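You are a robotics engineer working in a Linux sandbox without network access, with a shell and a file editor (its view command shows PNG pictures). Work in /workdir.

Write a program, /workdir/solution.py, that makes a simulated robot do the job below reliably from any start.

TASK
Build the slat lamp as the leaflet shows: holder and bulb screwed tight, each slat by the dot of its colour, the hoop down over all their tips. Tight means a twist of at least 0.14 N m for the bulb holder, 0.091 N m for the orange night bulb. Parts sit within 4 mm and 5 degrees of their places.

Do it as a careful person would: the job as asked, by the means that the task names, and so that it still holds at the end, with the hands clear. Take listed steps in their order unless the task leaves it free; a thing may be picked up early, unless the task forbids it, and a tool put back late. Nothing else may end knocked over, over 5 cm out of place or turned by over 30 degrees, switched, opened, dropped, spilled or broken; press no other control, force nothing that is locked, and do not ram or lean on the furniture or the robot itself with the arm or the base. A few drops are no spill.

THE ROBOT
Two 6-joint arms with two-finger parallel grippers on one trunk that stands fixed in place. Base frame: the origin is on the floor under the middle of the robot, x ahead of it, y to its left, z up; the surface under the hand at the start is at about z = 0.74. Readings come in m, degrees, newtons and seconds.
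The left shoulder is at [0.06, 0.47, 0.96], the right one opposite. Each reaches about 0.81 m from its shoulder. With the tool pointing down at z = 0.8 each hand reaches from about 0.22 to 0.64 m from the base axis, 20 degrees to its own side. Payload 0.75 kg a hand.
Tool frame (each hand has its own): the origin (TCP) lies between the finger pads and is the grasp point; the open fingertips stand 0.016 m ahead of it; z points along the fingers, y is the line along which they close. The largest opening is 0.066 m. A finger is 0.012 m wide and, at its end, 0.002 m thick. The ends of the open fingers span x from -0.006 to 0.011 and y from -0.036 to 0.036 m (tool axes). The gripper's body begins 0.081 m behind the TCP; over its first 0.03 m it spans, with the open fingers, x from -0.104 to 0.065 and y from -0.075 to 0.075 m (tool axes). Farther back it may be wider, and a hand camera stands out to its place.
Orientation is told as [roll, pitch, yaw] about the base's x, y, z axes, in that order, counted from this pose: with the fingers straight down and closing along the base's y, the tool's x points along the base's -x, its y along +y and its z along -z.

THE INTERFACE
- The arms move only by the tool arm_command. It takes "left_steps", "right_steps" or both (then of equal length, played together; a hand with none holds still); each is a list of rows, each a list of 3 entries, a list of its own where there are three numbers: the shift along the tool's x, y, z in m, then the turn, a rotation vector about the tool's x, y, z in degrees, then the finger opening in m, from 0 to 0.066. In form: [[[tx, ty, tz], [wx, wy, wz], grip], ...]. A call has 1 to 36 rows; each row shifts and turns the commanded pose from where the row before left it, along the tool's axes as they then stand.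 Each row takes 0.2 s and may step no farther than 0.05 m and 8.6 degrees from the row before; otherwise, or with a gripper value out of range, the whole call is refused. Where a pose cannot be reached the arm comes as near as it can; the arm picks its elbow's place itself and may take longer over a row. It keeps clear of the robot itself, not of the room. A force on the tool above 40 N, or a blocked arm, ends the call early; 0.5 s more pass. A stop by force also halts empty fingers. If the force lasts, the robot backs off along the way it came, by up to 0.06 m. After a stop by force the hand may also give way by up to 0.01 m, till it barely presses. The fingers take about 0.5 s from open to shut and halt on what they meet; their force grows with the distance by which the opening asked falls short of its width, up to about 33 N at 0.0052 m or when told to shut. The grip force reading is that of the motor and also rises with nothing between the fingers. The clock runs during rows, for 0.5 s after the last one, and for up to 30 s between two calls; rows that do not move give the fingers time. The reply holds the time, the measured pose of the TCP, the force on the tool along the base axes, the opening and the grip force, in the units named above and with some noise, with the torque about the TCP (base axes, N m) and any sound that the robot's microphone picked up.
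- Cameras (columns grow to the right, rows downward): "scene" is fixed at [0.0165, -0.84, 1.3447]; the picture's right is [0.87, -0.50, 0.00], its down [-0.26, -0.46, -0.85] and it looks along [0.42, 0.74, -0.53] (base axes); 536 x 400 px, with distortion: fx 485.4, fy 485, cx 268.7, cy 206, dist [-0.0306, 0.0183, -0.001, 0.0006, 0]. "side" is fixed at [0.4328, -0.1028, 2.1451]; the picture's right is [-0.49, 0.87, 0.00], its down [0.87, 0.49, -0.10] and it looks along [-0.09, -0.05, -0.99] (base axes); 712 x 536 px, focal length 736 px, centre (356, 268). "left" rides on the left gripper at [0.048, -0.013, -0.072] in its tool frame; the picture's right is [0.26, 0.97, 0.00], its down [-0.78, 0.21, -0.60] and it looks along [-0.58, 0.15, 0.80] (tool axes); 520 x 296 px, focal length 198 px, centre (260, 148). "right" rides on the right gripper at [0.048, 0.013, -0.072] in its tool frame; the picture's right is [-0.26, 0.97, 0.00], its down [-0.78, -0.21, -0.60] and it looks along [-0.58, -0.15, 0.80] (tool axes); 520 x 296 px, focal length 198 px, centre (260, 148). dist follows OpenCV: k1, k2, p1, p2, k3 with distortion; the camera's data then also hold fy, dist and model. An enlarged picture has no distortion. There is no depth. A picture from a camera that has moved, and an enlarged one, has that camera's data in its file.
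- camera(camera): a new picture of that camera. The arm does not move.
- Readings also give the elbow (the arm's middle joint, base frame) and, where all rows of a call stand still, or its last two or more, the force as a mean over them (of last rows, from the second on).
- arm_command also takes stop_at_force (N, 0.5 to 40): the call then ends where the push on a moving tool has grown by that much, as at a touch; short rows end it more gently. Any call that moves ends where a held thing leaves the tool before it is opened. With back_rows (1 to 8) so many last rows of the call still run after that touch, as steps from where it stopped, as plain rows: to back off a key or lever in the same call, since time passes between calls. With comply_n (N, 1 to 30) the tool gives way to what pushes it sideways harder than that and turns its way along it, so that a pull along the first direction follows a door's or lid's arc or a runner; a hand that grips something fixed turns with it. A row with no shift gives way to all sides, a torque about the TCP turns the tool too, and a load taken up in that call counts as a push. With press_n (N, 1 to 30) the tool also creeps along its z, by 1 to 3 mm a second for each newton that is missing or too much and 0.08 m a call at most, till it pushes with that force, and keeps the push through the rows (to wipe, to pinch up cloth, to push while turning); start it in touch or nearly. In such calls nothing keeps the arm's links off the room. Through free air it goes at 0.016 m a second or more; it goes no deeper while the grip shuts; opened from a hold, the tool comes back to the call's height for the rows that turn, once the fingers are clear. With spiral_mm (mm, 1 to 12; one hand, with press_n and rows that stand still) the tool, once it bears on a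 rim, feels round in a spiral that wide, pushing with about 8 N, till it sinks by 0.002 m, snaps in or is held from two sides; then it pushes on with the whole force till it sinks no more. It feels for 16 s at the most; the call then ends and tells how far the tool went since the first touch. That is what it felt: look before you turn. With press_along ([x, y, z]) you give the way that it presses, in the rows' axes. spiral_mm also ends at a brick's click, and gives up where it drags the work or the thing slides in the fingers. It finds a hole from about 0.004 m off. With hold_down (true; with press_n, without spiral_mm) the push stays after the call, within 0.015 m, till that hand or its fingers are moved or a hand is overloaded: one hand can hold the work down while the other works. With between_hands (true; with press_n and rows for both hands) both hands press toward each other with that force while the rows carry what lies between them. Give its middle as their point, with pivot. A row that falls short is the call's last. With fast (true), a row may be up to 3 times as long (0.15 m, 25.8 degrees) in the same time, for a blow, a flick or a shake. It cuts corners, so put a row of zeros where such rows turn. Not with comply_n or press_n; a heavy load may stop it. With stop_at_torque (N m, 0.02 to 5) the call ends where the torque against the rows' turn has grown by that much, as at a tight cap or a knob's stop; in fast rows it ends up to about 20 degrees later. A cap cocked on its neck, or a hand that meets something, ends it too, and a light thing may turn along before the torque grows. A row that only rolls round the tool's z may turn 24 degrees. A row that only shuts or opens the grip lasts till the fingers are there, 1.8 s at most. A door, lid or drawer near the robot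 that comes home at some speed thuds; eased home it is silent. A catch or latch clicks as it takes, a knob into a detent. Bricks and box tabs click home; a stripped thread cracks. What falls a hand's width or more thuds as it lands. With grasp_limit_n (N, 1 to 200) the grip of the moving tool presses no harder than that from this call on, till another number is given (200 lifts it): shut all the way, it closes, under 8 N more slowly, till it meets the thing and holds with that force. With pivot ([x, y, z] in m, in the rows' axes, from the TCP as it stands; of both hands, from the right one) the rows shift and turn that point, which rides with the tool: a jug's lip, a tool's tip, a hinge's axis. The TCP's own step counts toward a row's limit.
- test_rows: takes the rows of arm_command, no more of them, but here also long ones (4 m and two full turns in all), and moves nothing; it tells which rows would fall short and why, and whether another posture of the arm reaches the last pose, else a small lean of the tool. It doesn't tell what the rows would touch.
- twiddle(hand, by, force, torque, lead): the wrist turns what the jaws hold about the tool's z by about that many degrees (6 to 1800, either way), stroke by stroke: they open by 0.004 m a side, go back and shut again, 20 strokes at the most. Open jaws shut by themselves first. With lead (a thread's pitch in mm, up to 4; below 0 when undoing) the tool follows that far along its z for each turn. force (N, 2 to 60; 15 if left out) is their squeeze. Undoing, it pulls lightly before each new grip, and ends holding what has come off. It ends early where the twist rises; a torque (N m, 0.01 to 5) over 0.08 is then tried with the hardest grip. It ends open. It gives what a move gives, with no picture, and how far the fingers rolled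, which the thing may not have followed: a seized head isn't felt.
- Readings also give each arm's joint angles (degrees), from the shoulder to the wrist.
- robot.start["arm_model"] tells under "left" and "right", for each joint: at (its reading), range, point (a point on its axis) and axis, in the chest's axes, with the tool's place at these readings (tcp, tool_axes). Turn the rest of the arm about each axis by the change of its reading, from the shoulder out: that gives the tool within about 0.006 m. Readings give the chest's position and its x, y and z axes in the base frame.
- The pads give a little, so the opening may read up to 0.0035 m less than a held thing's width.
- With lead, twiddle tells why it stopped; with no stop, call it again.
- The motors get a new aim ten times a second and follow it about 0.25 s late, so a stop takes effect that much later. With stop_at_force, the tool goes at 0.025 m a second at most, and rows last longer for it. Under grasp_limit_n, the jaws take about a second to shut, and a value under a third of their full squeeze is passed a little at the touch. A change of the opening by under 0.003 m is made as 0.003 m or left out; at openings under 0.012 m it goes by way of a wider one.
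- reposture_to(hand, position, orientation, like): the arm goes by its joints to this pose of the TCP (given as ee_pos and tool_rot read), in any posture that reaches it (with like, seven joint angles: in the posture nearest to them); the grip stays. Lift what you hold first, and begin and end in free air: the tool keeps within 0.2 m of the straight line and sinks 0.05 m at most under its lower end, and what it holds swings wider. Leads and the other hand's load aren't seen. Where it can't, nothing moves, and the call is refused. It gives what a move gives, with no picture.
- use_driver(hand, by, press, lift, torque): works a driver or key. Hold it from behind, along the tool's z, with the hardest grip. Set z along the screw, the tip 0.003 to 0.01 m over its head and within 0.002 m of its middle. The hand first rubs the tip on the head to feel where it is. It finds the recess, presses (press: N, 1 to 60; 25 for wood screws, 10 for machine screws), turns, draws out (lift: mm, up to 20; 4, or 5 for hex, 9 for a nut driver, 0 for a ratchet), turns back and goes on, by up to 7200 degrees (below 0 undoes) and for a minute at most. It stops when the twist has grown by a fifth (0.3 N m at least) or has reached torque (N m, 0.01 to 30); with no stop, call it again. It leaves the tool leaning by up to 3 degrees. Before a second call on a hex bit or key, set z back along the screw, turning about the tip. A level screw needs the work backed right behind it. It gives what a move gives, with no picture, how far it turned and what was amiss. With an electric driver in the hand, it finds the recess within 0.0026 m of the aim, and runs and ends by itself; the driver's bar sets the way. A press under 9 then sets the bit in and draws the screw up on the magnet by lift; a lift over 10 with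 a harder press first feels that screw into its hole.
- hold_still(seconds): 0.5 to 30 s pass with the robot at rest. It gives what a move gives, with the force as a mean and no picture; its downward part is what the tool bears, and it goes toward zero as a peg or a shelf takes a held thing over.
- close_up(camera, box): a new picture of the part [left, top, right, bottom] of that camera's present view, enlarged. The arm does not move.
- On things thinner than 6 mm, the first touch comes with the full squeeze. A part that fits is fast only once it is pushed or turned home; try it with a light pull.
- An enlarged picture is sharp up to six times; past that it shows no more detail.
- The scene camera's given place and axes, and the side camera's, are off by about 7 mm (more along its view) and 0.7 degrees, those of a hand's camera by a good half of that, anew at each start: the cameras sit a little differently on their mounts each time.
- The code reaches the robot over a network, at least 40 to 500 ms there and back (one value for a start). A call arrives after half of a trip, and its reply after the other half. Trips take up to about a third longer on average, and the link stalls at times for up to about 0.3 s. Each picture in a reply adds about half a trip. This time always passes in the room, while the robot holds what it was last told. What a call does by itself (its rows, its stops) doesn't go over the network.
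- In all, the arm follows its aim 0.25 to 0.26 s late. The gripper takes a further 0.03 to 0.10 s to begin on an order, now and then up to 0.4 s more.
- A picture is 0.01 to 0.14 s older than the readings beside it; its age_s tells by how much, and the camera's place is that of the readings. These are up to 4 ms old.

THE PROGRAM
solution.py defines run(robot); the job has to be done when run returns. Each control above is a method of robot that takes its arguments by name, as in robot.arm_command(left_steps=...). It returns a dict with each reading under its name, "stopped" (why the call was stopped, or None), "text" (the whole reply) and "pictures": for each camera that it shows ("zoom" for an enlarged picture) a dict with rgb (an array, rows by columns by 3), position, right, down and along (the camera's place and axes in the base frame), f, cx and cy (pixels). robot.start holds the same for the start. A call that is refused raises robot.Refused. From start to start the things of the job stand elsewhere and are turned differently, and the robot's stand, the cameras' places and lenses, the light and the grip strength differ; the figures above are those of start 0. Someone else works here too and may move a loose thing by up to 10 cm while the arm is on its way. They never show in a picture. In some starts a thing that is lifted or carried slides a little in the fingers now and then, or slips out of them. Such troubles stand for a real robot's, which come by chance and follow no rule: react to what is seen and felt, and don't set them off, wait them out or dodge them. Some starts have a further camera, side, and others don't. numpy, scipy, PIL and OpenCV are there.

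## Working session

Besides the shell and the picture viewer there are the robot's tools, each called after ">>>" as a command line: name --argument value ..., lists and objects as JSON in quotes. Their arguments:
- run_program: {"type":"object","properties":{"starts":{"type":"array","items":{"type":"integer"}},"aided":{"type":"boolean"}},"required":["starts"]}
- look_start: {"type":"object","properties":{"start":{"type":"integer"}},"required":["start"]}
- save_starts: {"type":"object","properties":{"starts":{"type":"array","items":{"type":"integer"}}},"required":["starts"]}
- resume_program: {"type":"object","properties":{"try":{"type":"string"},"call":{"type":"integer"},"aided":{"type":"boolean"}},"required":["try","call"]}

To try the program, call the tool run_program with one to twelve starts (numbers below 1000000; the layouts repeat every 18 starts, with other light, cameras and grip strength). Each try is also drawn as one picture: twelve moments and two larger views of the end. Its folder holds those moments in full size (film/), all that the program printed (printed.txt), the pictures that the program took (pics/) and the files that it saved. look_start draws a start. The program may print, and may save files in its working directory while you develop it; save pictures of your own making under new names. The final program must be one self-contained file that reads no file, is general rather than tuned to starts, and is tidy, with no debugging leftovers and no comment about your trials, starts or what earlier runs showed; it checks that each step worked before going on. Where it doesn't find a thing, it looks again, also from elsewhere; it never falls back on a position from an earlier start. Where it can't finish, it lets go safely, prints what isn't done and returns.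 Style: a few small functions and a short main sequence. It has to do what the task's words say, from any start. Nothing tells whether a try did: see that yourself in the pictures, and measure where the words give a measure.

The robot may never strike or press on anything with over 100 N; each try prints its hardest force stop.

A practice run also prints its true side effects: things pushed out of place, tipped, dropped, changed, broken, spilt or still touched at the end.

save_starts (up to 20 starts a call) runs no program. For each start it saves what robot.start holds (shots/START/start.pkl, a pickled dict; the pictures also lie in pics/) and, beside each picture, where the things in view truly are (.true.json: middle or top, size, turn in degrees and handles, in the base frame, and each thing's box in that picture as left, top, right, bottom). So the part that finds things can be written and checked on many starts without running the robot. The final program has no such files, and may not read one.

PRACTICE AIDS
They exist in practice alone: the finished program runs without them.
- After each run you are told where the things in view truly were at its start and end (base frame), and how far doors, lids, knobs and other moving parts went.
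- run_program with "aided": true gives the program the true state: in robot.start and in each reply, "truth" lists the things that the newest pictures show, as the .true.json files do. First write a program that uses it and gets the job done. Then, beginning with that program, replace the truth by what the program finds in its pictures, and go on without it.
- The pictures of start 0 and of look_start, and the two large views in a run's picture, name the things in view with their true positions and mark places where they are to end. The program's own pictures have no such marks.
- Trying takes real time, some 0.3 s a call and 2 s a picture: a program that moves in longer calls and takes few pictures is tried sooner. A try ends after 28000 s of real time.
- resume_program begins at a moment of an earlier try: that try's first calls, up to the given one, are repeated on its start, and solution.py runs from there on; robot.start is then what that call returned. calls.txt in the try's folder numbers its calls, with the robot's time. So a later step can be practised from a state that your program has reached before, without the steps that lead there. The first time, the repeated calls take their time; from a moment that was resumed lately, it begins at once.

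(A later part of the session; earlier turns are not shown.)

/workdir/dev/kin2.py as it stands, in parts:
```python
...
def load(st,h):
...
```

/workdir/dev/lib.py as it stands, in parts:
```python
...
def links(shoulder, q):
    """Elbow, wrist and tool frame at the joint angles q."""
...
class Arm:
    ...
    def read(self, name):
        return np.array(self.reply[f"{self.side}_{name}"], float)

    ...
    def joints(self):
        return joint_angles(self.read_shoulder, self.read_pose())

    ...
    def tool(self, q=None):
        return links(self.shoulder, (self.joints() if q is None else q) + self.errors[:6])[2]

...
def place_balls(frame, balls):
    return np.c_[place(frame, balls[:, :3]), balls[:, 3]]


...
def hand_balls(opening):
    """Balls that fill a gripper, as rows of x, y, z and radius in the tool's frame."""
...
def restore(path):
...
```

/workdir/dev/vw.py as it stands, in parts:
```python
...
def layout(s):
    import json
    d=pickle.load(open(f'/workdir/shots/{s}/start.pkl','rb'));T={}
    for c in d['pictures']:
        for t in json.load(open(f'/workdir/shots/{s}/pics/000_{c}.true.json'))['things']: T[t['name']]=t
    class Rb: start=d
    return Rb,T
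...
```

```bash
cd /workdir && cat src/50_moves.py src/60_look.py src/65_find.py
```

```text
# ---------------------------------------------------------------- choosing how to move a thing

Grasp = namedtuple("Grasp", "tool cost width opening")  # tool: the tool's frame in the thing's
Move = namedtuple("Move", "cost arm source grasp target")


def pinch(point, axes):
    """The tool frame that has the middle of the fingers' ends at a point."""
    return pose(point - axes @ np.array([3, 0, 9]) * MM, axes)


def slat_grasps():
    """Near the tip: by the faces, best with a lean at which the hand's camera sees the foot, or by the edges."""
    grasps = []
    for lean, flip in itertools.product(range(-70, 71, 5), (0, 180)):
        cost = abs(lean + 5) / 12 + 3 * (not -15 <= lean <= 10)
        for depth in (6, 12):
            tool = pinch(Z * (SLAT[2] - depth * MM), downward(flip * DEG, lean * DEG))
            grasps.append(Grasp(tool, cost + (depth < 10), SLAT[1], 13 * MM))
        tool = pinch(Z * (SLAT[2] - 13 * MM), downward((flip + 90) * DEG, lean * DEG))
        grasps.append(Grasp(tool, cost + 12, SLAT[0], 24 * MM))
    return grasps


def round_grasps(heights, width, extra=0):
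    """Across a round body at heights on its axis, with the hand tipped from its top end by any angle."""
    grasps = []
    for height, tip, flip, spin in itertools.product(heights, range(35, 140, 10), (0, 1), range(-36, 37, 9)):
        axes = about(2, spin * DEG) @ downward(flip * np.pi, (1 - 2 * flip) * tip * DEG)
        short = (1 + abs(spin) / 12) * MM * (axes[:, 2] * [1, 1, 0])  # keeps the lower finger off the mat
        cost = abs(spin) / 12 + abs(tip - 55) / 30 + abs(height - heights[0]) / 8 + extra
        grasps.append(Grasp(pinch(height * MM * Z - short, axes), cost, width, width + 10 * MM))
    return grasps


def hoop_grasps():
    """By the wall, with one finger inside."""
    return [Grasp(pinch(np.array([0, 48.5, 9]) * MM, downward(flip * DEG, lean * DEG)), abs(lean) / 15, 22 * MM, 34 * MM)
            for lean, flip in itertools.product(range(-60, 61, 10), (0, 180))]


def likenesses(name, frame):
    """The frames in which a part takes up the same room in the same way."""
    if name == "slat":
        return frame @ pose(axes=about(2, np.array([0, np.pi])))
    if abs(frame[2, 2]) > 0.8:
        return frame @ pose(axes=about(2, np.arange(24) * 15 * DEG))
    return pose(frame[:3, 3], pointing(frame[:3, 2]))[None]


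def awkwardness(arm, tools, opening, things):
    """What speaks against the hand going straight down to each of these frames; infinite where it cannot."""
    both = np.stack([tools, shifted(tools, LIFT * Z)])
    possible = arm.reaches(both).all(0) & (tools[..., 2, 2] < -0.3)
    cost = np.full(possible.shape, np.inf)
    if possible.any():
        q = arm.solve(both[:, possible])
        gap = gaps(arm, q.reshape(-1, 6), things, hand_balls(opening)).reshape(2, -1).min(0) / MM
        strain = np.maximum(0, 25 * DEG - q[1, :, 2]) * 8 + np.maximum(0, 25 * DEG - q[0, :, 4]) * 8
        cost[possible] = np.where(gap > -1, 20 / (abs(gap) + 2) + 20 * (gap < 0), np.inf) + strain + 0.2 * abs(q[0, :, 3:]) @ [1, 0, 1]
    return cost


def grasp_costs(frames, choices, things):
    """Half the cost of a move, for each of the thing's frames and each choice of arm and grasp."""
    costs = np.zeros((len(frames), len(choices)))
    for arm, opening in {(arm, grasp.opening) for arm, grasp in choices}:
        alike = [k for k, choice in enumerate(choices) if choice[0] is arm and choice[1].opening == opening]
        costs[:, alike] = awkwardness(arm, frames[:, None] @ np.array([choices[k][1].tool for k in alike]), opening, things)
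    return costs + [(grasp.cost + (arm.side == "left") + 6) / 2 for arm, grasp in choices]


def plan_move(arms, thing, target, things, rests=np.zeros((0, 4, 4))):
    """The first move of the least awkward way to the target, by way of the rests if that helps."""
    others = [other for other in things if other is not thing]
    sources, targets = likenesses(thing.name, thing.frame), likenesses(thing.name, target)
    choices = list(itertools.product(arms, KINDS[thing.name].grasps))
    costs = grasp_costs(np.r_[sources, targets], choices, others)
    useful = np.union1d(*(np.argsort(part.min(0))[:100] for part in np.split(costs, [len(sources)])))
    if len(rests):
        choices = [choices[k] for k in useful]
        costs = np.r_[costs[:, useful], grasp_costs(rests, choices, others)]
    frames = np.r_[sources, targets, rests]
    steps = np.array([(row + costs).min(1) for row in costs])
    to_go = dijkstra(steps, indices=len(sources) + np.arange(len(targets)), min_only=True)
    totals = (steps + to_go)[:len(sources), len(sources):]
    start, end = np.add(np.unravel_index(totals.argmin(), totals.shape), (0, len(sources)))
    arm, grasp = choices[(costs[start] + costs[end]).argmin()]
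    return Move(totals.min(), arm, frames[start], grasp, frames[end])


def slot_frame(slot):
    """The frame of a slat in a slot, in the lamp's frame."""
    return pose(SLOT_RING * heading(SLOT_ANGLES[slot]) - SLOT_DEPTH * Z, about(2, SLOT_ANGLES[slot] + np.pi / 2))


# Per part: its box, the ways to take it, the grip's force and how far it enters what takes it.
Kind = namedtuple("Kind", "size grasps force entry")
KINDS = {"slat": Kind(SLAT, slat_grasps(), 200, SLOT_DEPTH),
         "holder": Kind(np.array([29.5, 29.5, 38]) * MM, round_grasps((22, 30, 10), 29.5 * MM), 200, 3.5 * MM),
         "bulb": Kind(np.array([25.5, 25.5, 60]) * MM, round_grasps((38, 45), 25.5 * MM) + round_grasps((11,), 13 * MM, 3), 200, 13.4 * MM),
         "hoop": Kind(np.array([119, 119, 15]) * MM, hoop_grasps(), 200, 8 * MM)}


# ---------------------------------------------------------------- the room: getting about and looking

class Room:
    """The arms, and all that is known of where things are."""

    def __init__(self, robot):
        self.arms = [Arm(robot, "right"), Arm(robot, "left")]
        self.lamp = self.board = None  # the lamp's base stands in stops on a board, and both can shift
        self.dot_colours = None
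        self.parts = []

    def other(self, arm):
        return self.arms[arm is self.arms[0]]

    def things(self):
        if self.board is None:
            return [Thing("all that stands about", pose([0.6, 0, TABLE_Z]), (2, 3, 0.18))]
        return fixtures(self.board) + self.parts

    def obstacles(self, arm):
        return [thing for thing in self.things() if thing is not arm.load] + self.other(arm).body()

    def hiding(self, subject, arms=None):
        """Balls that fill what may hide a thing: the other parts, the woodwork and the hands."""
        things = [thing for thing in self.things() if thing is not subject and thing.size.max() < 0.3 and thing.name != "plate"]
        hands = [place_balls(arm.tool(), hand_balls(arm.read("width"))) for arm in arms or self.arms]
        return np.concatenate(hands + [place_balls(thing.frame, thing.balls) for thing in things])

    def move_lamp(self, lamp):
        shift = pose((lamp - self.lamp)[:3, 3])
        for part in self.parts:
            if all(part is not arm.load for arm in self.arms):
                part.frame = (lamp @ inverse(self.lamp) if part.on_lamp else shift) @ part.frame
        self.lamp, self.board = lamp, shift @ self.board


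def park(room, arm):
    if not arm.parked:
        spot = pose([0.3, arm.read_shoulder[1], 1.05], downward(0.0))
        arm.swing(*find_route(arm, arm.solve(spot), room.obstacles(arm), arm.balls()))
        arm.parked = True


def travel(room, arm, tool):
    """Brings a hand to a frame by a free way, with the other one out of the way unless it holds something."""
    if room.other(arm).load is None:
        park(room, room.other(arm))
    arm.swing(*find_route(arm, arm.solve(tool), room.obstacles(arm), arm.balls()))


def vantages(arm, point, distances):
    """Tool frames within reach that aim the hand's camera at a point, and the directions from it to the camera."""
    bearing, tilt, spin, distance = np.array(list(itertools.product(
        range(0, 360, 20), range(5, 80, 12), range(0, 360, 30), distances))).T
    gaze = about(2, bearing * DEG) @ about(1, np.pi - tilt * DEG) @ about(2, spin * DEG)
    axes = gaze @ about(1, 22 * DEG)
    tools = pose(point - distance[:, None] * gaze[:, :, 2] - axes @ arm.mount[:3, 3], axes)
    possible = arm.reaches(tools, REACH - 8 * MM)
    return tools[possible], -gaze[possible, :, 2], distance[possible]


def sees(arm, tool, points, hiding):
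    """Which of the points the hand's camera would see with the tool at a frame."""
    camera = tool @ arm.mount
    balls = np.r_[hiding, place_balls(tool, hand_balls(arm.read("width")))]
    return arm.lens.shows(arm.lens.pixels(points, camera), 5) & in_sight(camera[:3, 3], points, balls)


def find_vantage(room, arms, points, subject, wish):
    """The arm and tool frame that see the points best; wish gives the cost of each direction to look from."""
    best = (np.inf, None, None)
    for arm in arms:
        tools, directions, distances = vantages(arm, points.mean(0), (0.18, 0.24, 0.31, 0.39))
        q, hiding = arm.solve(tools), room.hiding(subject, [room.other(arm)])
        costs = wish(directions) + 6 * distances + 0.15 * abs(q - arm.goal).sum(1) + 0.5 * arm.parked
        things = room.obstacles(arm) + [Thing("clutter", pose([0.6, 0, TABLE_Z]), (2, 3, 0.09))]
        order = np.argsort(costs)[:1000]
        for k in order[gaps(arm, q[order], things, arm.balls()) > 18 * MM]:
            if costs[k] < best[0]:
                cost = costs[k] + 8 * np.mean(~sees(arm, tools[k], points, hiding))
                best = min(best, (cost, arm, tools[k]), key=lambda choice: choice[0])
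    if best[1] is None:
        raise Trouble("there is no place to look from")
    return best[1:]


def padded(points, margin):
    return (points[:, None] + margin * np.r_[np.eye(3), -np.eye(3)]).reshape(-1, 3)


def look(room, arm, points, subject=None):
    """An enlarged picture of the points that knows what may hide the subject in it."""
    view = arm.look(points)
    balls = room.hiding(subject)
    depth = (balls[:, :3] - view.frame[:3, 3]) @ view.frame[:3, 2]
    view.hiding = balls[(depth > 0) & view.shows(view.pixels(balls[:, :3]), -(view.focal * balls[:, 3] / depth)[:, None])]
    return view


def look_from(room, arms, points, subject, wish, margin=20 * MM):
    arm, tool = find_vantage(room, arms, points, subject, wish)
    travel(room, arm, tool)
    return look(room, arm, padded(points, margin), subject)


def follow_lamp(room, arm):
    """Finds the lamp's base anew by those of its dots that this hand's camera sees."""
    dots = dots_of(room.lamp)
    shown = sees(arm, arm.tool(), dots, room.hiding(None))
    if shown.sum() >= 3:
        view = arm.look(padded(dots[shown], 12 * MM))
        numbers, pixels = find_dots(view, room.lamp, 5 * MM)
        if len(numbers) >= 3:
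            room.move_lamp(fit_lamp(view, room.lamp, numbers, pixels, np.array([3 * MM, 3 * MM, 0, 0, 0, 0.7 * DEG])))


# ---------------------------------------------------------------- finding things

def find_lamp(room):
    """Looks down on the table from one spot after another until the ring of slots shows."""
    for x, y in itertools.product((0.36, 0.28, 0.42), (-0.16, 0.16, -0.36, 0.36)):
        arm = room.arms[y > 0]
        travel(room, arm, pose([x, y, 1.03], downward(0.0, 15 * DEG)))
        middle = np.array([x + 0.08, y, DISC_Z])
        view = arm.look(padded(middle[None], 0.26))
        score, pixels = find_slot_ring(view, middle, 0.2)
        if score > 0.35:
            ray = view.frame[:3, :3] @ np.r_[(pixels.mean(0) - view.centre) / view.focal, 1]
            lamp = pose(view.frame[:3, 3] + ray * (DISC_Z - view.frame[2, 3]) / ray[2])
            if sight_lamp(arm.look(padded(dots_of(lamp), 30 * MM)), lamp, 30 * MM):
                room.lamp = room.board = lamp
                return arm
    raise Trouble("the lamp's base is nowhere to be seen")


def calibrate(room, arm):
    """Looks at the base's dots in postures as unlike as can be, and fits the arm's errors to them."""
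    tools = vantages(arm, room.lamp[:3, 3], (0.25, 0.3, 0.36, 0.43))[0]
    q = arm.solve(tools)
    things = room.things() + [Thing("slats", room.lamp, (0.6, 0.8, 0.11))]
    q = q[(gaps(arm, q, things, arm.balls()) > 40 * MM) & (abs(q[:, 3:]) < np.array([75, 115, 150]) * DEG).all(1)]
    chosen = [np.linalg.norm(q - arm.goal, axis=1).argmin()]
    while len(chosen) < 16:
        chosen.append(np.linalg.norm((q[:, None] - q[chosen]) * [2, 1, 1, 2, 2, 1], axis=2).min(1).argmax())
    room.parts.append(things[-1])
    for k in chosen[:1] + sorted(chosen[1:10], key=lambda k: q[k, 5]) + chosen[10:]:
        travel(room, arm, arm.tool(q[k]))
        view = arm.look(padded(dots_of(room.lamp), 20 * MM if len(arm.sightings) > 1 else 70 * MM))
        dots = sight_lamp(view, room.lamp, 70 * MM if len(arm.sightings) < 2 else 30 * MM)
        if dots:
            arm.sightings.append((view, *dots))
            room.lamp = room.board = arm.calibrate(room.lamp, loose=True)
        if len(arm.sightings) == 10:
            break
    room.parts.pop()
    if len(arm.sightings) < 6:
        raise Trouble(f"the {arm.side} hand's camera does not see the lamp's base well enough")
    return room.lamp


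def calibrate_arms(room, first):
    """Calibrates both arms, and takes the base to stand halfway between where the two find it."""
    one, two = (calibrate(room, arm) for arm in (first, room.other(first)))
    room.lamp = room.board = pose((one + two)[:3, 3] / 2, turn((rotvec(one[:3, :3]) + rotvec(two[:3, :3])) / 2))
    for arm in room.arms:
        arm.calibrate(room.lamp, loose=False)


def hue(colours):
    """The middle colour of some pixels without its brightness: how much redder than green and greener than blue."""
    return np.median(-np.diff(np.log(colours.reshape(-1, 3) + 8.0)), axis=0)


def name_colours(hues):
    """Sorts twelve hues into three each of the kit's four colours."""
    names = list(HUES) * 3
    scores = np.array(hues) @ np.array([HUES[name] for name in names]).T
    return [names[k] for k in linear_sum_assignment(scores, maximize=True)[1]]


def read_dots(room, arm):
    seen = np.concatenate([view.colours(view.pixels(dots_of(room.lamp))[None], view.smooth) for view, _, _ in arm.sightings])
    room.dot_colours = name_colours([hue(seen[:, slot]) for slot in range(12)])


def find_slats(room):
    """Sees each of the slats in the two racks, and its colour."""
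    for x, y in itertools.product(np.arange(6) * 0.046 - 0.127, (-0.155, 0.155)):
        room.parts.append(Thing("slat", room.board @ pose([x, y, MAT_Z - DISC_Z], about(2, np.pi / 2)), SLAT))
    hues = {}
    for bearing in (225, 135, 250, 110, 200, 160):
        for rack in (room.parts[0:12:2], room.parts[1:12:2]):
            if not hues.keys() >= set(rack):
                way = unit(heading(bearing * DEG) + 0.8 * Z)
                view = look_from(room, room.arms, np.array([place(slat.frame, Z * z) for slat in rack for z in (0.03, 0.13)]),
                                 None, lambda ways: -8 * ways @ way)
                for slat in rack:
                    view.hiding = room.hiding(slat)
                    if refit(slat, [view], 3):
                        hues[slat] = hue(view.colours(view.pixels(place(slat.frame, np.linspace(0.3, 0.9, 15)[None, :, None] * SLAT * Z))))
    if len(hues) < 12:
        raise Trouble("not all the slats stand in the racks")
    for slat, colour in zip(hues, name_colours(list(hues.values()))):
        slat.colour = colour
```

```bash
cd /workdir && cat src/70_handle.py src/80_build.py; cat mk.sh dev/trace.py dev/rec.py dev/vw.py
```

```text
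# ---------------------------------------------------------------- taking and putting

def refit(thing, views, starts=1):
    """Corrects the frame of a thing at rest by its outline in pictures, and tells whether it is there."""
    if thing.name == "slat" and thing.frame[2, 2] > 0.95:
        pivot, freedom = thing.frame, np.array([1.5 * MM, 1.5 * MM, 0.3 * MM, 1.5 * DEG, 0.7 * DEG, DEG])
    else:
        pivot, freedom = pose(thing.middle), np.array([4 * MM, 4 * MM, 0.5 * MM, 0.5 * DEG, 0.5 * DEG, 6 * DEG])
    frame, clearness = fit_part(views, thing.name, thing.frame, pivot, freedom, starts)
    if clearness > CLEAR:
        thing.frame = frame
    return clearness > CLEAR


def take(room, thing, move):
    """Grips a thing and lifts it, after a last look at it."""
    arm, thing.frame = move.arm, move.source
    arm.opening = move.grasp.opening
    travel(room, arm, shifted(thing.frame @ move.grasp.tool, LIFT * Z))
    if not refit(thing, [look(room, arm, padded(thing.corners, 8 * MM), thing)], 4):
        raise Trouble(f"the {thing.name} is not where it was")
    tool = thing.frame @ move.grasp.tool
    arm.slide(shifted(tool, (LIFT - 6 * MM) * Z))
    for height in (12 * MM, 5 * MM, 0):
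        if arm.steer(tool, height)[2] > 3 * MM:
            raise Trouble(f"the fingers met something over the {thing.name}")
    if abs(arm.grip(0, grasp_limit_n=KINDS[thing.name].force) + 1.2 * MM - move.grasp.width) > 1.6 * MM:
        raise Trouble(f"the fingers missed the {thing.name}")
    off = inverse(arm.tool()) @ tool
    arm.load, arm.hold = thing, pose(off[:3, 3] * [1, 0, 1]) @ inverse(move.grasp.tool)
    arm.opening, thing.on_lamp = 0, False
    arm.rise()


def measure_load(room, arm, watched):
    """Finds how the thing sits in the fingers: with this hand's camera, or if watched with the other's."""
    thing, watcher = arm.load, room.other(arm)
    pivot = arm.tool() @ pose(np.array([3, 0, 9]) * MM)
    if watched:
        across = arm.tool()[:3, 1]
        view = look_from(room, [watcher], np.r_[place(thing.frame, FOOT), [thing.middle]], thing, lambda way: 4 * (1 - abs(way @ across)))
        follow_lamp(room, watcher)
        park(room, watcher)
    else:
        view = look(room, arm, padded(thing.corners[::2] if thing.name == "slat" else thing.corners, 12 * MM), thing)
        follow_lamp(room, arm)
    frame, clearness = fit_part([view], thing.name, thing.frame, pivot, np.array([1.5 * MM, 0.4 * MM, 1.5 * MM, 0.6 * DEG, 2.5 * DEG, 0.6 * DEG]), 8)
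    if clearness > CLEAR:
        thing.frame, arm.hold = frame, inverse(arm.tool()) @ frame
    return clearness > CLEAR


def staging(room, arm, target):
    """Where to wait with the load beside its target, and whether the hand's own camera sees enough of it there."""
    sideways = np.array([0, 20, -20, 35, -35]) * MM
    frames = shifted(target, LIFT * Z + sideways[:, None] * target[:3, 1])
    tools = frames @ inverse(arm.hold)
    hiding = room.hiding(arm.load, [room.other(arm)])
    seen = np.array([arm.load.name != "slat" or sees(arm, tool, place(frame, FOOT), hiding).all() for tool, frame in zip(tools, frames)])
    room_left = np.minimum(gaps(arm, arm.solve(tools), room.obstacles(arm), arm.balls()), 11 * MM)
    best = np.argmax(room_left + 5 * MM * seen - abs(sideways) / 50 - ~arm.reaches(tools))
    return tools[best], seen[best]


def lower(arm, target, entry):
    """Lowers the load into its place by small steps, and tells whether it went all the way."""
    arm.slide(shifted(target, LIFT * Z) @ inverse(arm.hold))
    for height in np.array([7, 4, 3, 2.5, 2, 1.5, 1.5, 1.5, 1.5]) * MM:
        miss = arm.steer(target, entry + height, arm.hold)
        if miss[2] + height < 3 * MM and np.linalg.norm(miss[:2]) < 0.5 * MM:
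            break
    for height in np.linspace(entry, -MM, int(entry / (5 * MM)) + 2)[1:]:
        if all(arm.steer(target, height, arm.hold)[2] > (2.6 if height < 0 else 1.8) * MM for _ in range(2)):
            return False
    return True


def put(room, move, entry):
    """Sets the load down at the move's target and lets go, once it has gone all the way there."""
    arm, thing, on_lamp = move.arm, move.arm.load, inverse(room.lamp) @ move.target
    for attempt in range(6):
        tool, seen = staging(room, arm, room.lamp @ on_lamp)
        travel(room, arm, tool)
        measure_load(room, arm, watched=not seen or attempt % 3 == 2)
        if lower(arm, room.lamp @ on_lamp, entry):
            arm.grip(move.grasp.opening)
            arm.load, thing.frame = None, room.lamp @ on_lamp
            arm.rise()
            return
        arm.rise(LIFT + move.target[2, 3] - thing.frame[2, 3])
    raise Trouble(f"the {thing.name} does not go into its place")


# ---------------------------------------------------------------- the steps of the job

def rests(room, thing):
    """Frames in which the thing can be laid on the mat clear of all else, to be taken anew."""
    spots = place(room.board, np.array([(x, y, MAT_Z - DISC_Z) for x in (-0.11, -0.03, 0.05) for y in (-0.31, -0.245, 0.245, 0.31)]))
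    if thing.name == "hoop":
        frames = (pose(spots)[:, None] @ likenesses("hoop", np.eye(4))[::2]).reshape(-1, 4, 4)
    else:
        lying = pointing(heading(np.arange(12) * 30 * DEG)) @ about(2, np.pi / 2 * (thing.name == "slat"))
        frames = (pose(spots[:, None] + Z * thing.size.min() / 2, lying) @ pose(-Z * thing.size / 2)).reshape(-1, 4, 4)
    others = [other for other in room.things() if other is not thing and other.name not in ("table", "mat")]
    return np.array([frame for frame in frames if all(
        (other.distances(place(frame, thing.balls[:, :3])) - thing.balls[:, 3]).min() > 8 * MM for other in others)])


def bring(room, thing, on_lamp):
    """Moves a part to a frame on the lamp, by way of the mat where one grasp will not do."""
    for _ in range(8):
        target = room.lamp @ on_lamp
        move = plan_move(room.arms, thing, target, room.things())
        if move.cost > 25 and not (thing.name == "slat" and thing.frame[2, 2] > 0.95 and move.cost < np.inf):
            move = plan_move(room.arms, thing, target, room.things(), rests(room, thing))
        if move.cost == np.inf:
            raise Trouble(f"the {thing.name} cannot be reached")
        home = np.linalg.norm((move.target - target)[:3, 3]) < MM
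        take(room, thing, move)
        put(room, move, KINDS[thing.name].entry if home else 0)
        if home:
            thing.on_lamp = True
            return
    raise Trouble(f"the {thing.name} did not get to its place")


def screw(room, thing, seat, twist, force):
    """Turns a part down onto its thread, stroke by stroke, until it takes clearly more than the twist."""
    tools = pose(place(room.lamp, Z * (seat + thing.size[2] - 3 * MM)), downward(np.arange(72) * 5 * DEG))
    arm = next(arm for arm in room.arms if arm.reaches(shifted(tools, 40 * MM * Z)).any())
    tool = tools[abs(arm.solve(tools)[:, 5] + 130 * DEG).argmin()]
    arm.opening = opening = thing.size[0] + 13 * MM
    travel(room, arm, shifted(tool, 40 * MM * Z))
    follow_lamp(room, arm)
    tool[:2, 3] = room.lamp[:2, 3]
    for height in np.array([20, 10, 5, 2]) * MM:
        arm.steer(tool, height)
    readings = []
    for stroke in range(9):
        if arm.grip(0, grasp_limit_n=force + 3 * max(stroke - 4, 0)) < thing.size[0] - 4 * MM:
            break
        for _ in range(22):
            arm.follow([arm.goal + np.array([0, 0, 0, 0, 0, 12]) * DEG], rest=2)
            readings.append(arm.read("wrist_torque")[2])
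            if readings[-1] > np.median(readings + [0.05] * 3) + twist + 0.08:
                arm.grip(opening)
                arm.rise(35 * MM)
                thing.frame = room.lamp @ pose(seat * Z)
                return
        arm.grip(opening)
        arm.follow(arm.goal - np.outer(np.arange(1, 13), [0, 0, 0, 0, 0, 22 * DEG]))
        arm.steer(tool, 0)
    raise Trouble(f"the {thing.name} does not get tight")


def choose_slat(room, slot):
    """The slat for this slot that leaves the best ones for the later slots of its colour."""
    free = [part for part in room.parts if part.colour == room.dot_colours[slot] and not part.on_lamp]
    things, costs = room.things(), []
    for later in SLOT_ORDER[SLOT_ORDER.index(slot):]:
        target = room.lamp @ slot_frame(later)
        if room.dot_colours[later] == room.dot_colours[slot]:
            costs.append([min(plan_move(room.arms, slat, target, things).cost, 70 - 10 * len(costs)) for slat in free])
        things = things + [Thing("slat", target, SLAT)]
    return free[linear_sum_assignment(np.square(costs))[1][0]]


#!/bin/sh
# usage: mk.sh [test files]  -> development build; mk.sh final -> plain build
cd /workdir
if [ "$1" = final ]; then cat src/*.py > solution.py; else cat src/*.py dev/trace.py "$@" dev/rec.py > solution.py; fi
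(cat src/*.py; echo "run=globals().get('run')"; cat dev/rec.py) > dev/lib.py
python3 -m py_compile solution.py
import time as _t
VERB=1
def _call(): return REC.base+len(REC.log)
def _wrap(name,post):
    f=globals()[name]
    def g(*a,**k):
        t=_t.process_time()
        try: r=f(*a,**k)
        except Trouble as e: print(f'  !{name}@{_call()}: {e}');raise
        post(r,_t.process_time()-t,*a,**k);return r
    globals()[name]=g
def _f(v,d=1): return '['+' '.join(f'{x:.{d}f}' for x in np.ravel(v))+']'
def _pf(r,t,views,name,frame,pivot,freedom,starts=1):
    d=inverse(frame)@r[0];OUT.append(('fit',name,[_pack(v) for v in views],frame,r[0],r[1],pivot,freedom,_call()))
    if VERB>0: print(f' fit#{len(OUT)-1} {name} c{r[1]:.2f}',_f(d[:3,3]/MM),_f(rotvec(d[:3,:3])/DEG),end='')
def _pack(v):
    if not hasattr(v,'packed'): v.packed=cv2.imencode('.png',v.rgb)[1]
    return dict(png=v.packed,focal=v.focal,centre=v.centre,frame=v.frame,hiding=v.hiding.astype(np.float32))
_wrap('fit_part',_pf)
_wrap('plan_move',lambda r,t,*a,**k: t>3 and print(f' plan {t:.0f}s',end=''))
_wrap('find_route',lambda r,t,*a,**k: t>3 and print(f' route {t:.0f}s',end=''))
_take=take
def take(room,thing,move):
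    T=move.source@move.grasp.tool
    print(f'\n@{_call()} take {thing.name} {thing.colour or ""} {_f((thing.middle-room.lamp[:3,3])/MM,0)} {move.arm.side[0]} cost {move.cost:.0f} lean {np.degrees(np.arcsin(-move.grasp.tool[2,0])):.0f} w{move.grasp.width/MM:.0f} ->{_f((move.target-room.lamp)[:3,3]/MM,0)}',end='')
    _take(room,thing,move);print(f' w{move.arm.read("width")/MM:.1f}',end='')
_ml=Room.move_lamp
def _move_lamp(s,l):
    d=inverse(s.lamp)@l;print(' lamp',_f(np.r_[d[:2,3]/MM,rotvec(d[:3,:3])[2]/DEG]),end='');_ml(s,l)
Room.move_lamp=_move_lamp
_st=Arm.steer;_S=[]
def _steer(s,target,height,hold=np.eye(4)):
    m=_st(s,target,height,hold);_S.append((m+height*Z)/MM);return m
Arm.steer=_steer
_lower=lower
def lower(arm,target,entry):
    del _S[:];r=_lower(arm,target,entry);print('\n    low',r,len(_S),''.join(_f(m) for m in _S[-(5 if r else 4):]),end='');return r
_meas=measure_load
def measure_load(room,arm,watched):
    print('\n    watch' if watched else '\n    own',end='');return _meas(room,arm,watched)
_screw=screw
def screw(room,thing,*a):
    n=len(REC.log)
    try: _screw(room,thing,*a)
    finally:
        t=[d['right_wrist_torque'][2] for _,k,d in REC.log[n:] if len(k.get('right_steps',[]))==3 and abs(k['right_steps'][0][1][2])>5]
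        print(f'\n screw {len(t)*12} deg, med {np.median(t):.2f}',_f(t[-8:],2),end='')
import pickle as _pk, time as _tm, traceback as _tb
np.set_printoptions(precision=2,suppress=True,linewidth=190)
class Rec:
    def __init__(s,r): s._r=r; s.start=r.start; s.Refused=r.Refused; s.log=[]; s.base=0
    def __reduce__(s): return (int,())
    def __getattr__(s,n):
        f=getattr(s._r,n)
        def g(**k):
            try: o=f(**k)
            except s.Refused as e: s.log.append((n,k,str(e))); raise
            d=dict(o)
            if d.get('pictures'):
                d['pictures']={c:{**p,'rgb':cv2.imencode('.png',np.ascontiguousarray(p['rgb']))[1]} for c,p in o['pictures'].items()}
            s.log.append((n,k,d))
            if o.get('stopped'): print('   [stopped at call',s.base+len(s.log),n,o['stopped'],']')
            return o
        return g
def _flat(o,memo):
    if o is REC: return ('__robot__',)
    if type(o).__module__==Rec.__module__ and not isinstance(o,type):
        if id(o) not in memo:
            memo[id(o)]=None; memo[id(o)]=(type(o).__name__,_flat(o.__dict__,memo))
        return ('__obj__',id(o))
    if isinstance(o,dict): return {k:_flat(v,memo) for k,v in o.items()}
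    if isinstance(o,(list,tuple)): return type(o)(_flat(v,memo) for v in o)
    return o
def save(name,o):
    memo={};f=_flat(o,memo);_pk.dump((REC.base+len(REC.log),f,memo),open(name+'.pkl','wb'))
def checkpoint(name,o):
    save('ck_'+name,o);print('checkpoint',name,'call',REC.base+len(REC.log))
def restore(path):
    n,f,memo=_pk.load(open(path,'rb'));objs={k:globals()[v[0]].__new__(globals()[v[0]]) for k,v in memo.items()}
    def un(o):
        if isinstance(o,tuple) and len(o) and isinstance(o[0],str):
            if o[0]=='__robot__': return REC
            if o[0]=='__obj__': return objs[o[1]]
        if isinstance(o,dict): return {k:un(v) for k,v in o.items()}
        if isinstance(o,(list,tuple)): return type(o)(un(v) for v in o)
        return o
    for k,v in memo.items(): objs[k].__dict__=un(v[1])
    if REC is not None: REC.base=n
    return un(f)
REC=None;OUT=[]
_run=run
def run(robot):
    r=Rec(robot); globals()['REC']=r
    try: _run(r)
    finally:
        _pk.dump((r.start,r.log),open('log.pkl','wb'));save('out',OUT)
import sys,pickle,glob
from lib import *
from PIL import Image, ImageDraw
np.set_printoptions(precision=2,suppress=True,linewidth=190)
def last(pat='*'): return sorted(glob.glob('/workdir/runs/'+pat))[-1]
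def loadviews(d):
    out=[]
    for n,dd in pickle.load(open(d+'/views.pkl','rb')):
        v=View.__new__(View);v.__dict__=dd;out.append((n,v))
    return out
def sheet(ims,cols=3,scale=1,out='/workdir/m.png',names=None):
    ims=[Image.fromarray(np.clip(i,0,255).astype(np.uint8)) for i in ims]
    if scale!=1: ims=[i.resize((int(i.width*scale),int(i.height*scale)),Image.LANCZOS) for i in ims]
    w=max(i.width for i in ims);h=max(i.height for i in ims);m=Image.new('RGB',(w*min(cols,len(ims)),h*((len(ims)+cols-1)//cols)))
    for k,i in enumerate(ims):
        ImageDraw.Draw(i).text((3,3),str(names[k] if names else k),fill=(255,0,255));m.paste(i,(k%cols*w,k//cols*h))
    m.save(out)
def draw(v,lines,im=None,col=(255,0,255),closed=False):
    im=np.ascontiguousarray(v.rgb.copy()) if im is None else im
    for P in lines:
        u=np.clip((v.pixels(np.array(P,float))-0.5)*16,-1e6,1e6).astype(np.int32);cv2.polylines(im,[u],closed,col,1,cv2.LINE_AA,4)
    return im
def gridim(v,o,ax,ay,half,step,tick):
    a=np.arange(-half,half+1e-9,step);P=o+a[None,:,None]*ax+a[:,None,None]*ay
    im=np.ascontiguousarray(v.colours(v.pixels(P)).astype(np.uint8));n=len(a);ov=im.copy()
    for t in np.arange(-int(half/tick),int(half/tick)+1):
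        i=int(round((half+t*tick)/step));c=(255,0,0) if t==0 else (0,100,255)
        cv2.line(ov,(i,0),(i,n),c,1);cv2.line(ov,(0,i),(n,i),c,1)
    im=cv2.addWeighted(im,.7,ov,.3,0)
    for t in np.arange(-int(half/tick),int(half/tick)+1):
        i=int(round((half+t*tick)/step));cv2.putText(im,f'{t*tick*1e3:.0f}',(i-6,n-3),0,0.33,(255,0,0));cv2.putText(im,f'{t*tick*1e3:.0f}',(0,i+3),0,0.33,(255,0,0))
    return im
def startviews(s):
    d=pickle.load(open(f'/workdir/shots/{s}/start.pkl','rb'));import json
    T={}
    for c in d['pictures']:
        for t in json.load(open(f'/workdir/shots/{s}/pics/000_{c}.true.json'))['things']: T[t['name']]=t
    return {c:View(p,camera_frame(p)) for c,p in d['pictures'].items()},T
def ray(v,u): return v.frame[:3,:3]@np.r_[(np.array(u)-v.centre)/v.focal,1]
def tri(*vu):
    A=0;b=0
    for v,u in vu:
        d=unit(ray(v,u));M=np.eye(3)-np.outer(d,d);A=A+M;b=b+M@v.frame[:3,3]
    return np.linalg.solve(A,b)
def onz(v,u,z):
    d=ray(v,u);return v.frame[:3,3]+d*(z-v.frame[2,3])/d[2]
import lib
class W: pass
lib.W=W
def out(d=None): return restore((d or last())+'/out.pkl')
def layout(s):
    import json
    d=pickle.load(open(f'/workdir/shots/{s}/start.pkl','rb'));T={}
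    for c in d['pictures']:
        for t in json.load(open(f'/workdir/shots/{s}/pics/000_{c}.true.json'))['things']: T[t['name']]=t
    class Rb: start=d
    return Rb,T
def up(v,hiding=None):
    v.smooth=cv2.GaussianBlur(v.rgb,(0,0),0.8);v.hiding=np.zeros((0,4)) if hiding is None else hiding;return v
def wballs(T,b): return np.c_[place(T,b[:,:3]),b[:,3]]
def show(v,name,frame,im=None,col=(255,0,255)):
    im=np.ascontiguousarray(v.rgb.copy()) if im is None else im
    P,N,m=outline(v,name,frame)
    for u in v.pixels(P): cv2.circle(im,tuple(((u-0.5)*16).astype(int)),12,col,-1,cv2.LINE_AA,4)
    return im
def lying(c,az,length):
    z=heading(np.array(az*DEG));return pose(np.array(c)-z*length/2,np.array([Z,np.cross(z,Z),z]).T)
def unpack(d):
    v=View.__new__(View);v.rgb=cv2.imdecode(d['png'],1);v.focal,v.centre,v.frame=d['focal'],d['centre'],d['frame'];return up(v,d['hiding'].astype(float))
def fitim(o,k=0,im=None):
    v=unpack(o[2][k]);im=show(v,o[1],o[3],im,col=(0,255,255));return show(v,o[1],o[4],im)
def fits(ids,d=None,cols=3,scale=1):
    O=out(d);L=[(i,k) for i in ids for k in range(len(O[i][2]))]
    sheet([fitim(O[i],k) for i,k in L],cols,scale,names=[f'#{i} c{O[i][5]:.2f}' for i,k in L])
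```

```bash
cd /workdir && cat dev/t.py dev/cal2.py; cat > dev/q.py <<'E'
from vw import *
st,log=pickle.load(open('/workdir/runs/025_start20/log.pkl','rb'))
for i in range(80,92):
    n,k,d=log[i]
    print(i+1,n,len(k.get('right_steps',[])),d['stopped'] if isinstance(d,dict) else d,np.array(d['right_ee_pos']),np.array(d['right_tool_rot']),np.array(d['right_joint angles']),np.array(d['right_wrist_force']))
print(log[85][2]['text'][:1500])
print(np.array([r[0]+r[1] for r in log[85][1]['right_steps']])[:10]*[1e3,1e3,1e3,1,1,1])
E
cd dev && python3 q.py
```

```text
def run(robot):
    room=Room(robot)
    for arm in room.arms: arm.rise(5*MM)
    R=find_lamp(room);calibrate(room,R)
    room.parts.append(Thing("slats", room.lamp@pose([0,.155,-.03]), (0.28, 0.03, 0.125)));room.parts.append(Thing("slats", room.lamp@pose([0,-.155,-.03]), (0.28, 0.03, 0.125)))
    room.parts.append(Thing("slats", room.lamp@pose([0,0,-.03]), (0.5, 0.9, 0.04)))
    tools,_,dist=vantages(R,room.lamp[:3,3],(.14,.17,.2,.25,.3,.36));q=R.solve(tools)
    q=q[(gaps(R,q,room.things(),R.balls())>25*MM)&(abs(q[:,3])<1.4)];rng=np.random.default_rng(0);q=q[rng.choice(len(q),70)]
    S=[]
    for k in range(70):
        try: travel(room,R,R.tool(q[k]))
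        except Trouble: continue
        v=R.look(padded(dots_of(room.lamp),12*MM));n,p=find_dots(v,room.lamp,6*MM)
        v.rgb=v.smooth=None;v.drive=R.drive.copy();v.goal=R.goal.copy()
        if len(n)>=6: S.append((v,n,p))
    R.extra=S;print(len(S),R.errors[:6]/DEG);checkpoint('big',room)
from vw import *
def torques(sh,q):
    elbow,wrist,tool=links(sh,q);up=about(2,q[...,0]);fore=up@about(1,q[...,1]+q[...,2])
    ax=[Z+0*elbow,up[...,1],up[...,1],fore[...,0],(fore@about(0,q[...,3]))[...,1],tool[...,:3,2]]
    hand=wrist+0.11*tool[...,:3,2]+0.01*tool[...,:3,0]
    P=[(sh+elbow)/2,(elbow+wrist)/2,hand];M=[1.0,1.2,1.0];O=[sh,sh,elbow,wrist,wrist,wrist]
    return np.stack([sum(m*(np.cross(p-O[i],-Z)*ax[i]).sum(-1) for j,(p,m) in enumerate(zip(P,M)) if j>=[0,0,1,2,2,2][i]) for i in range(6)],-1)*9.81
def cams(arm,x,q,drive,mode):
    e=x[:15]*arm.ERROR_SIZE;qq=q+e[:6];k=15;T=torques(arm.read_shoulder,q);pre=np.eye(4)
    F={'g':T*[0,.15,.3,.5,.5,.5],'b':drive*.3,'G':np.tanh(T/.1)*.3,'s':np.sin(q),'c':np.cos(q),'l':q,'S':np.sin(2*q)*.3,'C':np.cos(2*q)*.3}
    for m in mode:
        if m in F: qq=qq+F[m]*x[k:k+6]*DEG
        if m=='t': pre=pose(arm.read_shoulder)@pose(axes=turn(x[k:k+3]*.3*DEG))@pose(-arm.read_shoulder)
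        k+=6
    el,wr,tool=links(arm.read_shoulder+e[6:9],qq)
    if 'L' in mode:
        k=15+6*mode.index('L');tool=shifted(tool,(el-arm.read_shoulder)*x[k]*.01+(wr-el)*x[k+1]*.01+about(2,q[:,0])@x[k+2:k+5]*.003)
    return pre@tool@nudged(arm.read_mount,e[9:])
def fit(arm,lamp,S,mode,loss='soft_l1'):
    Q=np.array([v.joints for v,_,_ in S]);DR=np.array([getattr(v,'drive',np.zeros(6)) for v,_,_ in S]);D=dots_of(lamp)
    I=np.concatenate([[i]*len(n) for i,(v,n,p) in enumerate(S)]);P=np.concatenate([D[n] for v,n,p in S]);U=np.concatenate([(p-v.centre)/v.focal for v,n,p in S])
    def f(x):
        C=cams(arm,x,Q,DR,mode)[I];l=np.einsum('ni,nij->nj',P-C[:,:3,3],C[:,:3,:3]);return np.r_[(l[:,:2]/l[:,2:]-U).ravel()*1000,x]
    r=least_squares(f,np.zeros(15+6*len(mode)),loss=loss);e=r.fun[:-len(r.x)];return r.x,np.sqrt(np.mean(e**2)),np.median(abs(e))*1.48
if __name__=='__main__':
  for s in(1,20):
    room=restore(f'/workdir/runs/025_start{s}/ck_big.pkl');R=room.arms[0];S=R.extra[:None if s==1 else 18]
    for mode in('','g','b','G','sc','l','SC','t','L','gb','gt','scg','scb','scgbt','scSCgbGtL'):
        x,r,m=fit(R,room.lamp,S,mode);print(s,mode.ljust(9),'%.2f %.2f'%(r,m),x[15:].round(2) if len(mode)<3 else '')Traceback (most recent call last):
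  File "/workdir/dev/q.py", line 5, in <module>
    print(i+1,n,len(k.get('right_steps',[])),d['stopped'] if isinstance(d,dict) else d,np.array(d['right_ee_pos']),np.array(d['right_tool_rot']),np.array(d['right_joint angles']),np.array(d['right_wrist_force']))
                                                                                                ~^^^^^^^^^^^^^^^^
KeyError: 'right_ee_pos'
```

```bash
cd /workdir && cat > dev/q.py <<'E'
from vw import *
st,log=pickle.load(open('/workdir/runs/025_start20/log.pkl','rb'))
for i in range(78,92):
    n,k,d=log[i]
    if 'right_ee_pos' in d: print(i+1,n,len(k.get('right_steps',[])),d['stopped'] if isinstance(d,dict) else d,np.array(d['right_ee_pos'])*1e3,np.array(d['right_tool_rot']),np.array(d['right_joint angles']),np.array(d['right_wrist_force']))
print(log[85][2]['text'][:1200])
print(np.array([r[0]+r[1] for r in log[85][1]['right_steps']])[:10]*[1e3,1e3,1e3,1,1,1])
room=restore('/workdir/runs/025_start20/ck_big.pkl');print(room.lamp[:3,3]*1e3)
Rb,T=layout(2)
for n,t in T.items():
    if 'slat' not in n: print(n,{k:v for k,v in t.items() if k in('middle','top','size')})
E
cd dev && python3 q.py
```

```text
79 arm_command 36 None [ 277.4 -340.8  837.1] [ -21.6   27.  -116.2] [  4.9   4.7   0.  142.3  46.1  50.   80.1] [ 7.3 -0.9 -3.7]
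80 arm_command 13 None [ 276.3 -337.7  839.2] [ -32.6   12.9 -147.4] [  5.    4.1   0.  143.   47.6  49.9 111.5] [ 6.9 -1.1 -4. ]
82 arm_command 36 None [ 289.9 -394.9  957.1] [12.  -8.2 36.3] [  6.2 -19.7   0.  131.6  15.6  67.8 -36.9] [-0.1 -0.4 -5.5]
83 arm_command 22 None [ 288.5 -406.8 1009.2] [ -5.8  -4.4 114.3] [  10.8  -25.6    0.   125.     5.7   76.  -104.5] [ 1.2  1.1 -3.7]
85 arm_command 36 None [ 293.7 -363.   822.2] [ 16.8  58.8 -39.3] [ -7.3  29.3   0.  125.6  44.1  77.4  10. ] [-3.2  1.7 22.7]
86 arm_command 7 stopped in row 6 (right hand): the force on the tool passed its limit at 40 N (the readings are from after the stop); the commanded pose is now the measured one [ 299.3 -355.5  825.2] [ 11.1  60.7 -46.7] [ -6.3  29.7   0.  124.6  45.8  78.3  14.6] [2.4 0.5 5.7]
87 arm_command 36 None [ 398.8 -285.1  915.5] [14.3  4.2 94.8] [ 27.8  20.    0.   92.1   1.7  82.7 -67.1] [-8.4 -5.1 -2.4]
88 arm_command 22 None [ 409.9 -125.7  846.1] [  9.8   4.9 173.6] [  48.4   38.1    0.    74.9  -10.1   72.5 -121.3] [-7.6 -8.7  1. ]
90 arm_command 36 None [ 404.2 -156.5  928.1] [ 7.2 15.7 -7.3] [35.5 28.3  0.  76.5 16.1 82.2 40.6] [ 8.6  6.6 -0.7]
91 arm_command 10 None [ 404.6 -159.3  939.7] [  3.6  19.8 -27. ] [34.  27.2  0.  76.8 19.2 83.1 58. ] [11.3  7.8 -0.6]
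time_s: 276.9
left_ee_pos: [0.2969, 0.4705, 1.0524]
left_tool_rot: [-1.0, -1.0, 0.0]
left_wrist_force: [-0.1, -0.4, 0.5]
left_wrist_torque: [0.02, 0.01, 0.0]
left_width: 0.0659
left_gripper_force: 0.0
left_joint angles: [-1.0, -23.8, 0.0, 115.0, 1.0, 87.9, -1.1]
left_elbow: [-0.0062, 0.4692, 1.2591]
right_ee_pos: [0.2993, -0.3555, 0.8252]
right_tool_rot: [11.1, 60.7, -46.7]
right_wrist_force: [2.4, 0.5, 5.7]
right_wrist_torque: [-1.11, -0.54, -0.08]
right_width: 0.0659
right_gripper_force: 0.0
right_joint angles: [-6.3, 29.7, 0.0, 124.6, 45.8, 78.3, 14.6]
right_elbow: [0.259, -0.4919, 1.1911]
right joints allow a turn about the tool's z of: [160.0, -180.0]
chest position: [0.0, -0.0, 0.9601]
chest axes: [[1.0, 0.0, 0.0001], [0.0, 1.0, -0.0001], [-0.0001, 0.0001, 1.0]]
stops so far: 1, the hardest at 40 N
stopped in row 6 (right hand): the force on the tool passed its limit at 40 N (the readings are from after the stop); the commanded pose is now the measured one
[[-0.88 -0.08  3.22  0.06  0.9   2.69]
 [-0.72 -0.03  2.67  0.08  0.74  2.22]
 [-0.56 -0.    2.09  0.09  0.58  1.74]
 [-0.4   0.01  1.5   0.07  0.41  1.25]
 [-0.24  0.01  0.91  0.05  0.25  0.75]
 [-0.08  0.    0.3   0.02  0.08  0.25]
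 [-0.    0.    0.   -0.    0.   -0.  ]]
[ 412.7  -144.62  781.  ]
grooved hoop {'size': [0.119, 0.119, 0.015]}
bulb holder {'size': [0.03, 0.03, 0.038]}
orange night bulb {'size': [0.026, 0.024, 0.06]}
slotted lamp base {'size': [0.14, 0.14, 0.04]}
```

```bash
cd /workdir && cat > dev/q.py <<'E'
from vw import *
st,log=pickle.load(open('/workdir/runs/025_start20/log.pkl','rb'))
room=restore('/workdir/runs/025_start20/ck_big.pkl');R=room.arms[0]
for i in (84,85):
    R.reply=log[i][2];T=R.tool();b=place_balls(T,hand_balls(.066));lo=b[:,2]-b[:,3]
    print(R.read('wrist_force'),R.read('wrist_torque'),T[:3],b[lo.argsort()[:3]]*1e3,lo.min(),sep='\n')
    print(links(R.shoulder,R.joints()+R.errors[:6])[:2])
Rb,T=layout(2)
for n,t in T.items():
    if 'slat' not in n: print(n,t)
E
cd dev && python3 q.py; ls ../runs/025_start20 ../runs/025_start20/film; tail -30 ../runs/025_start20/printed.txt | cut -c1-300
```

```text
[-3.2  1.7 22.7]
[-2.65 -1.92  0.48]
[[-0.39  0.79 -0.46  0.29]
 [ 0.36  0.6   0.72 -0.37]
 [ 0.85  0.12 -0.52  0.82]]
[[ 381.61 -483.89  803.28   29.  ]
 [ 371.36 -474.63  825.31   29.  ]
 [ 259.55 -378.26  802.19    1.16]]
0.7742809375160232
(array([ 0.25, -0.49,  1.19]), array([ 0.38, -0.51,  0.92]))
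[2.4 0.5 5.7]
[-1.11 -0.54 -0.08]
[[-0.33  0.83 -0.46  0.3 ]
 [ 0.39  0.56  0.73 -0.36]
 [ 0.86  0.06 -0.5   0.82]]
[[ 380.99 -480.36  803.14   29.  ]
 [ 372.44 -470.34  825.55   29.  ]
 [ 263.86 -369.35  807.25    1.16]]
0.7741372520970117
(array([ 0.26, -0.49,  1.19]), array([ 0.39, -0.51,  0.92]))
grooved hoop {'name': 'grooved hoop', 'centre': [0.414, 0.126, 0.758], 'size': [0.119, 0.119, 0.015], 'yaw': 60.0, 'tilt': 0, 'foot_top_z': [0.751, 0.766], 'box': [260, 139, 326, 199]}
bulb holder {'name': 'bulb holder', 'centre': [0.359, -0.503, 0.766], 'size': [0.03, 0.03, 0.038], 'yaw': -145.0, 'tilt': 90, 'foot_top_z': [0.751, 0.781], 'box': [496, 454, 521, 485]}
orange night bulb {'name': 'orange night bulb', 'centre': [0.453, -0.369, 0.763], 'size': [0.026, 0.024, 0.06], 'yaw': -1.0, 'tilt': 89, 'foot_top_z': [0.75, 0.776], 'box': [479, 347, 509, 380]}
slotted lamp base {'name': 'slotted lamp base', 'centre': [0.405, -0.14, 0.771], 'size': [0.14, 0.14, 0.04], 'yaw': -90.0, 'tilt': 0, 'foot_top_z': [0.751, 0.791], 'box': [324, 254, 426, 314]}
../runs/025_start20:
calls.txt
ck_big.pkl
film
film.png
log.pkl
out.pkl
pics
printed.txt
solution.py

../runs/025_start20/film:
00_0s.png
01_34s.png
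02_72s.png
03_101s.png
04_136s.png
05_184s.png
06_229s.png
07_303s.png
08_385s.png
09_475s.png
10_596s.png
11_739s.png
   [stopped at call 86 arm_command stopped in row 6 (right hand): the force on the tool passed its limit at 40 N (the readings are from after the stop); the commanded pose is now the measured one ]
59 [ 0.   -0.74 -0.11 -1.82 -0.34  2.17]
checkpoint big call 209
```

```bash
cd /workdir && cat > dev/q.py <<'E'
from vw import *
for s in (20,1):
    room=restore(f'/workdir/runs/025_start{s}/ck_big.pkl');R=room.arms[0]
    D=np.array([(R.tool(v.joints)-R.tool(v.goal))[:3,3]*1e3 for v,_,_ in R.extra]);print(s);print(D.round(0).astype(int).T)
    st,log=pickle.load(open(f'/workdir/runs/025_start{s}/log.pkl','rb'))
    for i,(n,k,d) in enumerate(log):
        if n=='arm_command':
            t=d['text'].split('\n');ex=[l for l in t if not l.startswith(('time_s','left_','right_','chest','stops so','right joints','left joints'))]
            if ex: print(i+1,ex)
E
cd dev && python3 q.py | cut -c1-260
```

```text
20
[[-138 -163 -200 -139  -39 -133 -158 -163 -108 -192 -261    1    1    0    0    1    1    0    1   -1    0   -1    0   -1   -1    0   -1    0   -1    0   -1    0   -1    0    1    0    1
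    -1    1   -1    0    0    1    1    2   -1    0    0    1    1    1    2    0    1    1    1    1    0    1]
 [-225 -228 -149 -167 -179 -232 -346 -229 -438 -263 -237    0    0    1    0    0   -1    0    1    0    0   -1    0    0   -1    0   -2   -1   -1    0   -1    0    0    0    0    3    0
     0    0    2    3    0    1    1    1    0    0    1    1    1    2    2    1    2    2    1    1    2    4]
 [  -3   -6   12   69   84   63  -11   80   32   79  -76    0    0    1   -1    2   -1    1   -2    1   -1   -1   -1    1    2    0    1   -2    1   -2    5   -1   -1    2   -3   -1   -2
     3   -2    1   -2   -2    1    0   -1    1   -2   -2   -1   -4   -1   -3   -2   -2    5   -2   -3   -1   -1]]
29 ["right hand out of reach, approached as far as the arm can: row 5 (row 5: the arm would meet the robot's body; short by 0.006 m and 4.0 degrees)"]
32 ["right hand out of reach, approached as far as the arm can: row 3 (row 3: the arm would meet the robot's body; short by 0.003 m and 2.0 degrees)"]
34 ["right hand out of reach, approached as far as the arm can: row 13 (row 13: the arm would meet the robot's body; short by 0.0 m and 4.0 degrees)"]
35 ["right hand out of reach, approached as far as the arm can: row 1 (row 1: the arm would meet the robot's body; short by 0.001 m and 7.0 degrees)"]
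37 ["right hand out of reach, approached as far as the arm can: row 1 (row 1: the arm would meet the robot's body; short by 0.015 m and 2.0 degrees)"]
39 ['right hand out of reach, approached as far as the arm can: row 15 (row 15: joint 6 at its end (1 is at the shoulder); short by 0.002 m and 3.0 degrees)']
44 ["right hand out of reach, approached as far as the arm can: row 15 (row 15: the arm would meet the robot's body; short by 0.008 m and 5.0 degrees)"]
50 ["right hand out of reach, approached as far as the arm can: row 19 (row 19: the arm would meet the robot's body; short by 0.002 m and 3.0 degrees)"]
56 ["right hand out of reach, approached as far as the arm can: row 2 (row 2: the arm would meet the robot's body; short by 0.002 m and 5.0 degrees)"]
58 ['right hand out of reach, approached as far as the arm can: row 15 (row 15: joint 6 at its end (1 is at the shoulder); short by 0.016 m and 6.0 degrees)']
60 ["right hand out of reach, approached as far as the arm can: row 26 (row 26: the arm would meet the robot's body; short by 0.009 m and 4.0 degrees)"]
86 ['stopped in row 6 (right hand): the force on the tool passed its limit at 40 N (the readings are from after the stop); the commanded pose is now the measured one']
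1
[[-1 -1 -1 -2 -1 -1  1  0 -1 -1 -1  1  0 -1 -1 -1  1  0  0  1  0  1  1 -1  0  0  0  0  0  0  0 -2  0 -1 -1 -1  0  0 -1 -1 -1 -1  0  0  0  0 -1 -1 -1 -1 -2 -2 -2 -1  0 -2 -2 -2 -2 -2 -3 -2
  -3 -3 -2 -2 -3 -3 -2 -3]
 [ 0 -1  0 -1  0 -1 -1 -1 -1 -2  0  0  0  0 -2 -2  0  0 -1  0 -3 -1  0 -1  1  0  1 -3 -1 -2  0  0  0  0  0  0 -1 -1  0  0 -1 -2 -1  0 -1  0  0 -1 -2 -2 -2 -1 -1 -1 -1 -1 -1  0  0 -3 -1  0
  -1  0  0  0  0 -1  0  0]
 [-7 -8 -5  1 -5 -5  1 -5 -1 -4 -3 -1 -3 -4 -7 -5 -5 -2 -4 -5 -4 -4 -5 -5 -7 -3 -4 -4 -4 -5 -4 -1 -4 -5 -4 -3 -2  0 -4 -1 -3  0 -4 -4 -3 -5 -2 -5 -7 -5 -7 -4 -3 -8 -4 -4 -6 -7 -4 -6 -6 -6
  -7 -3 -4 -1 -4 -5 -6 -4]]
```

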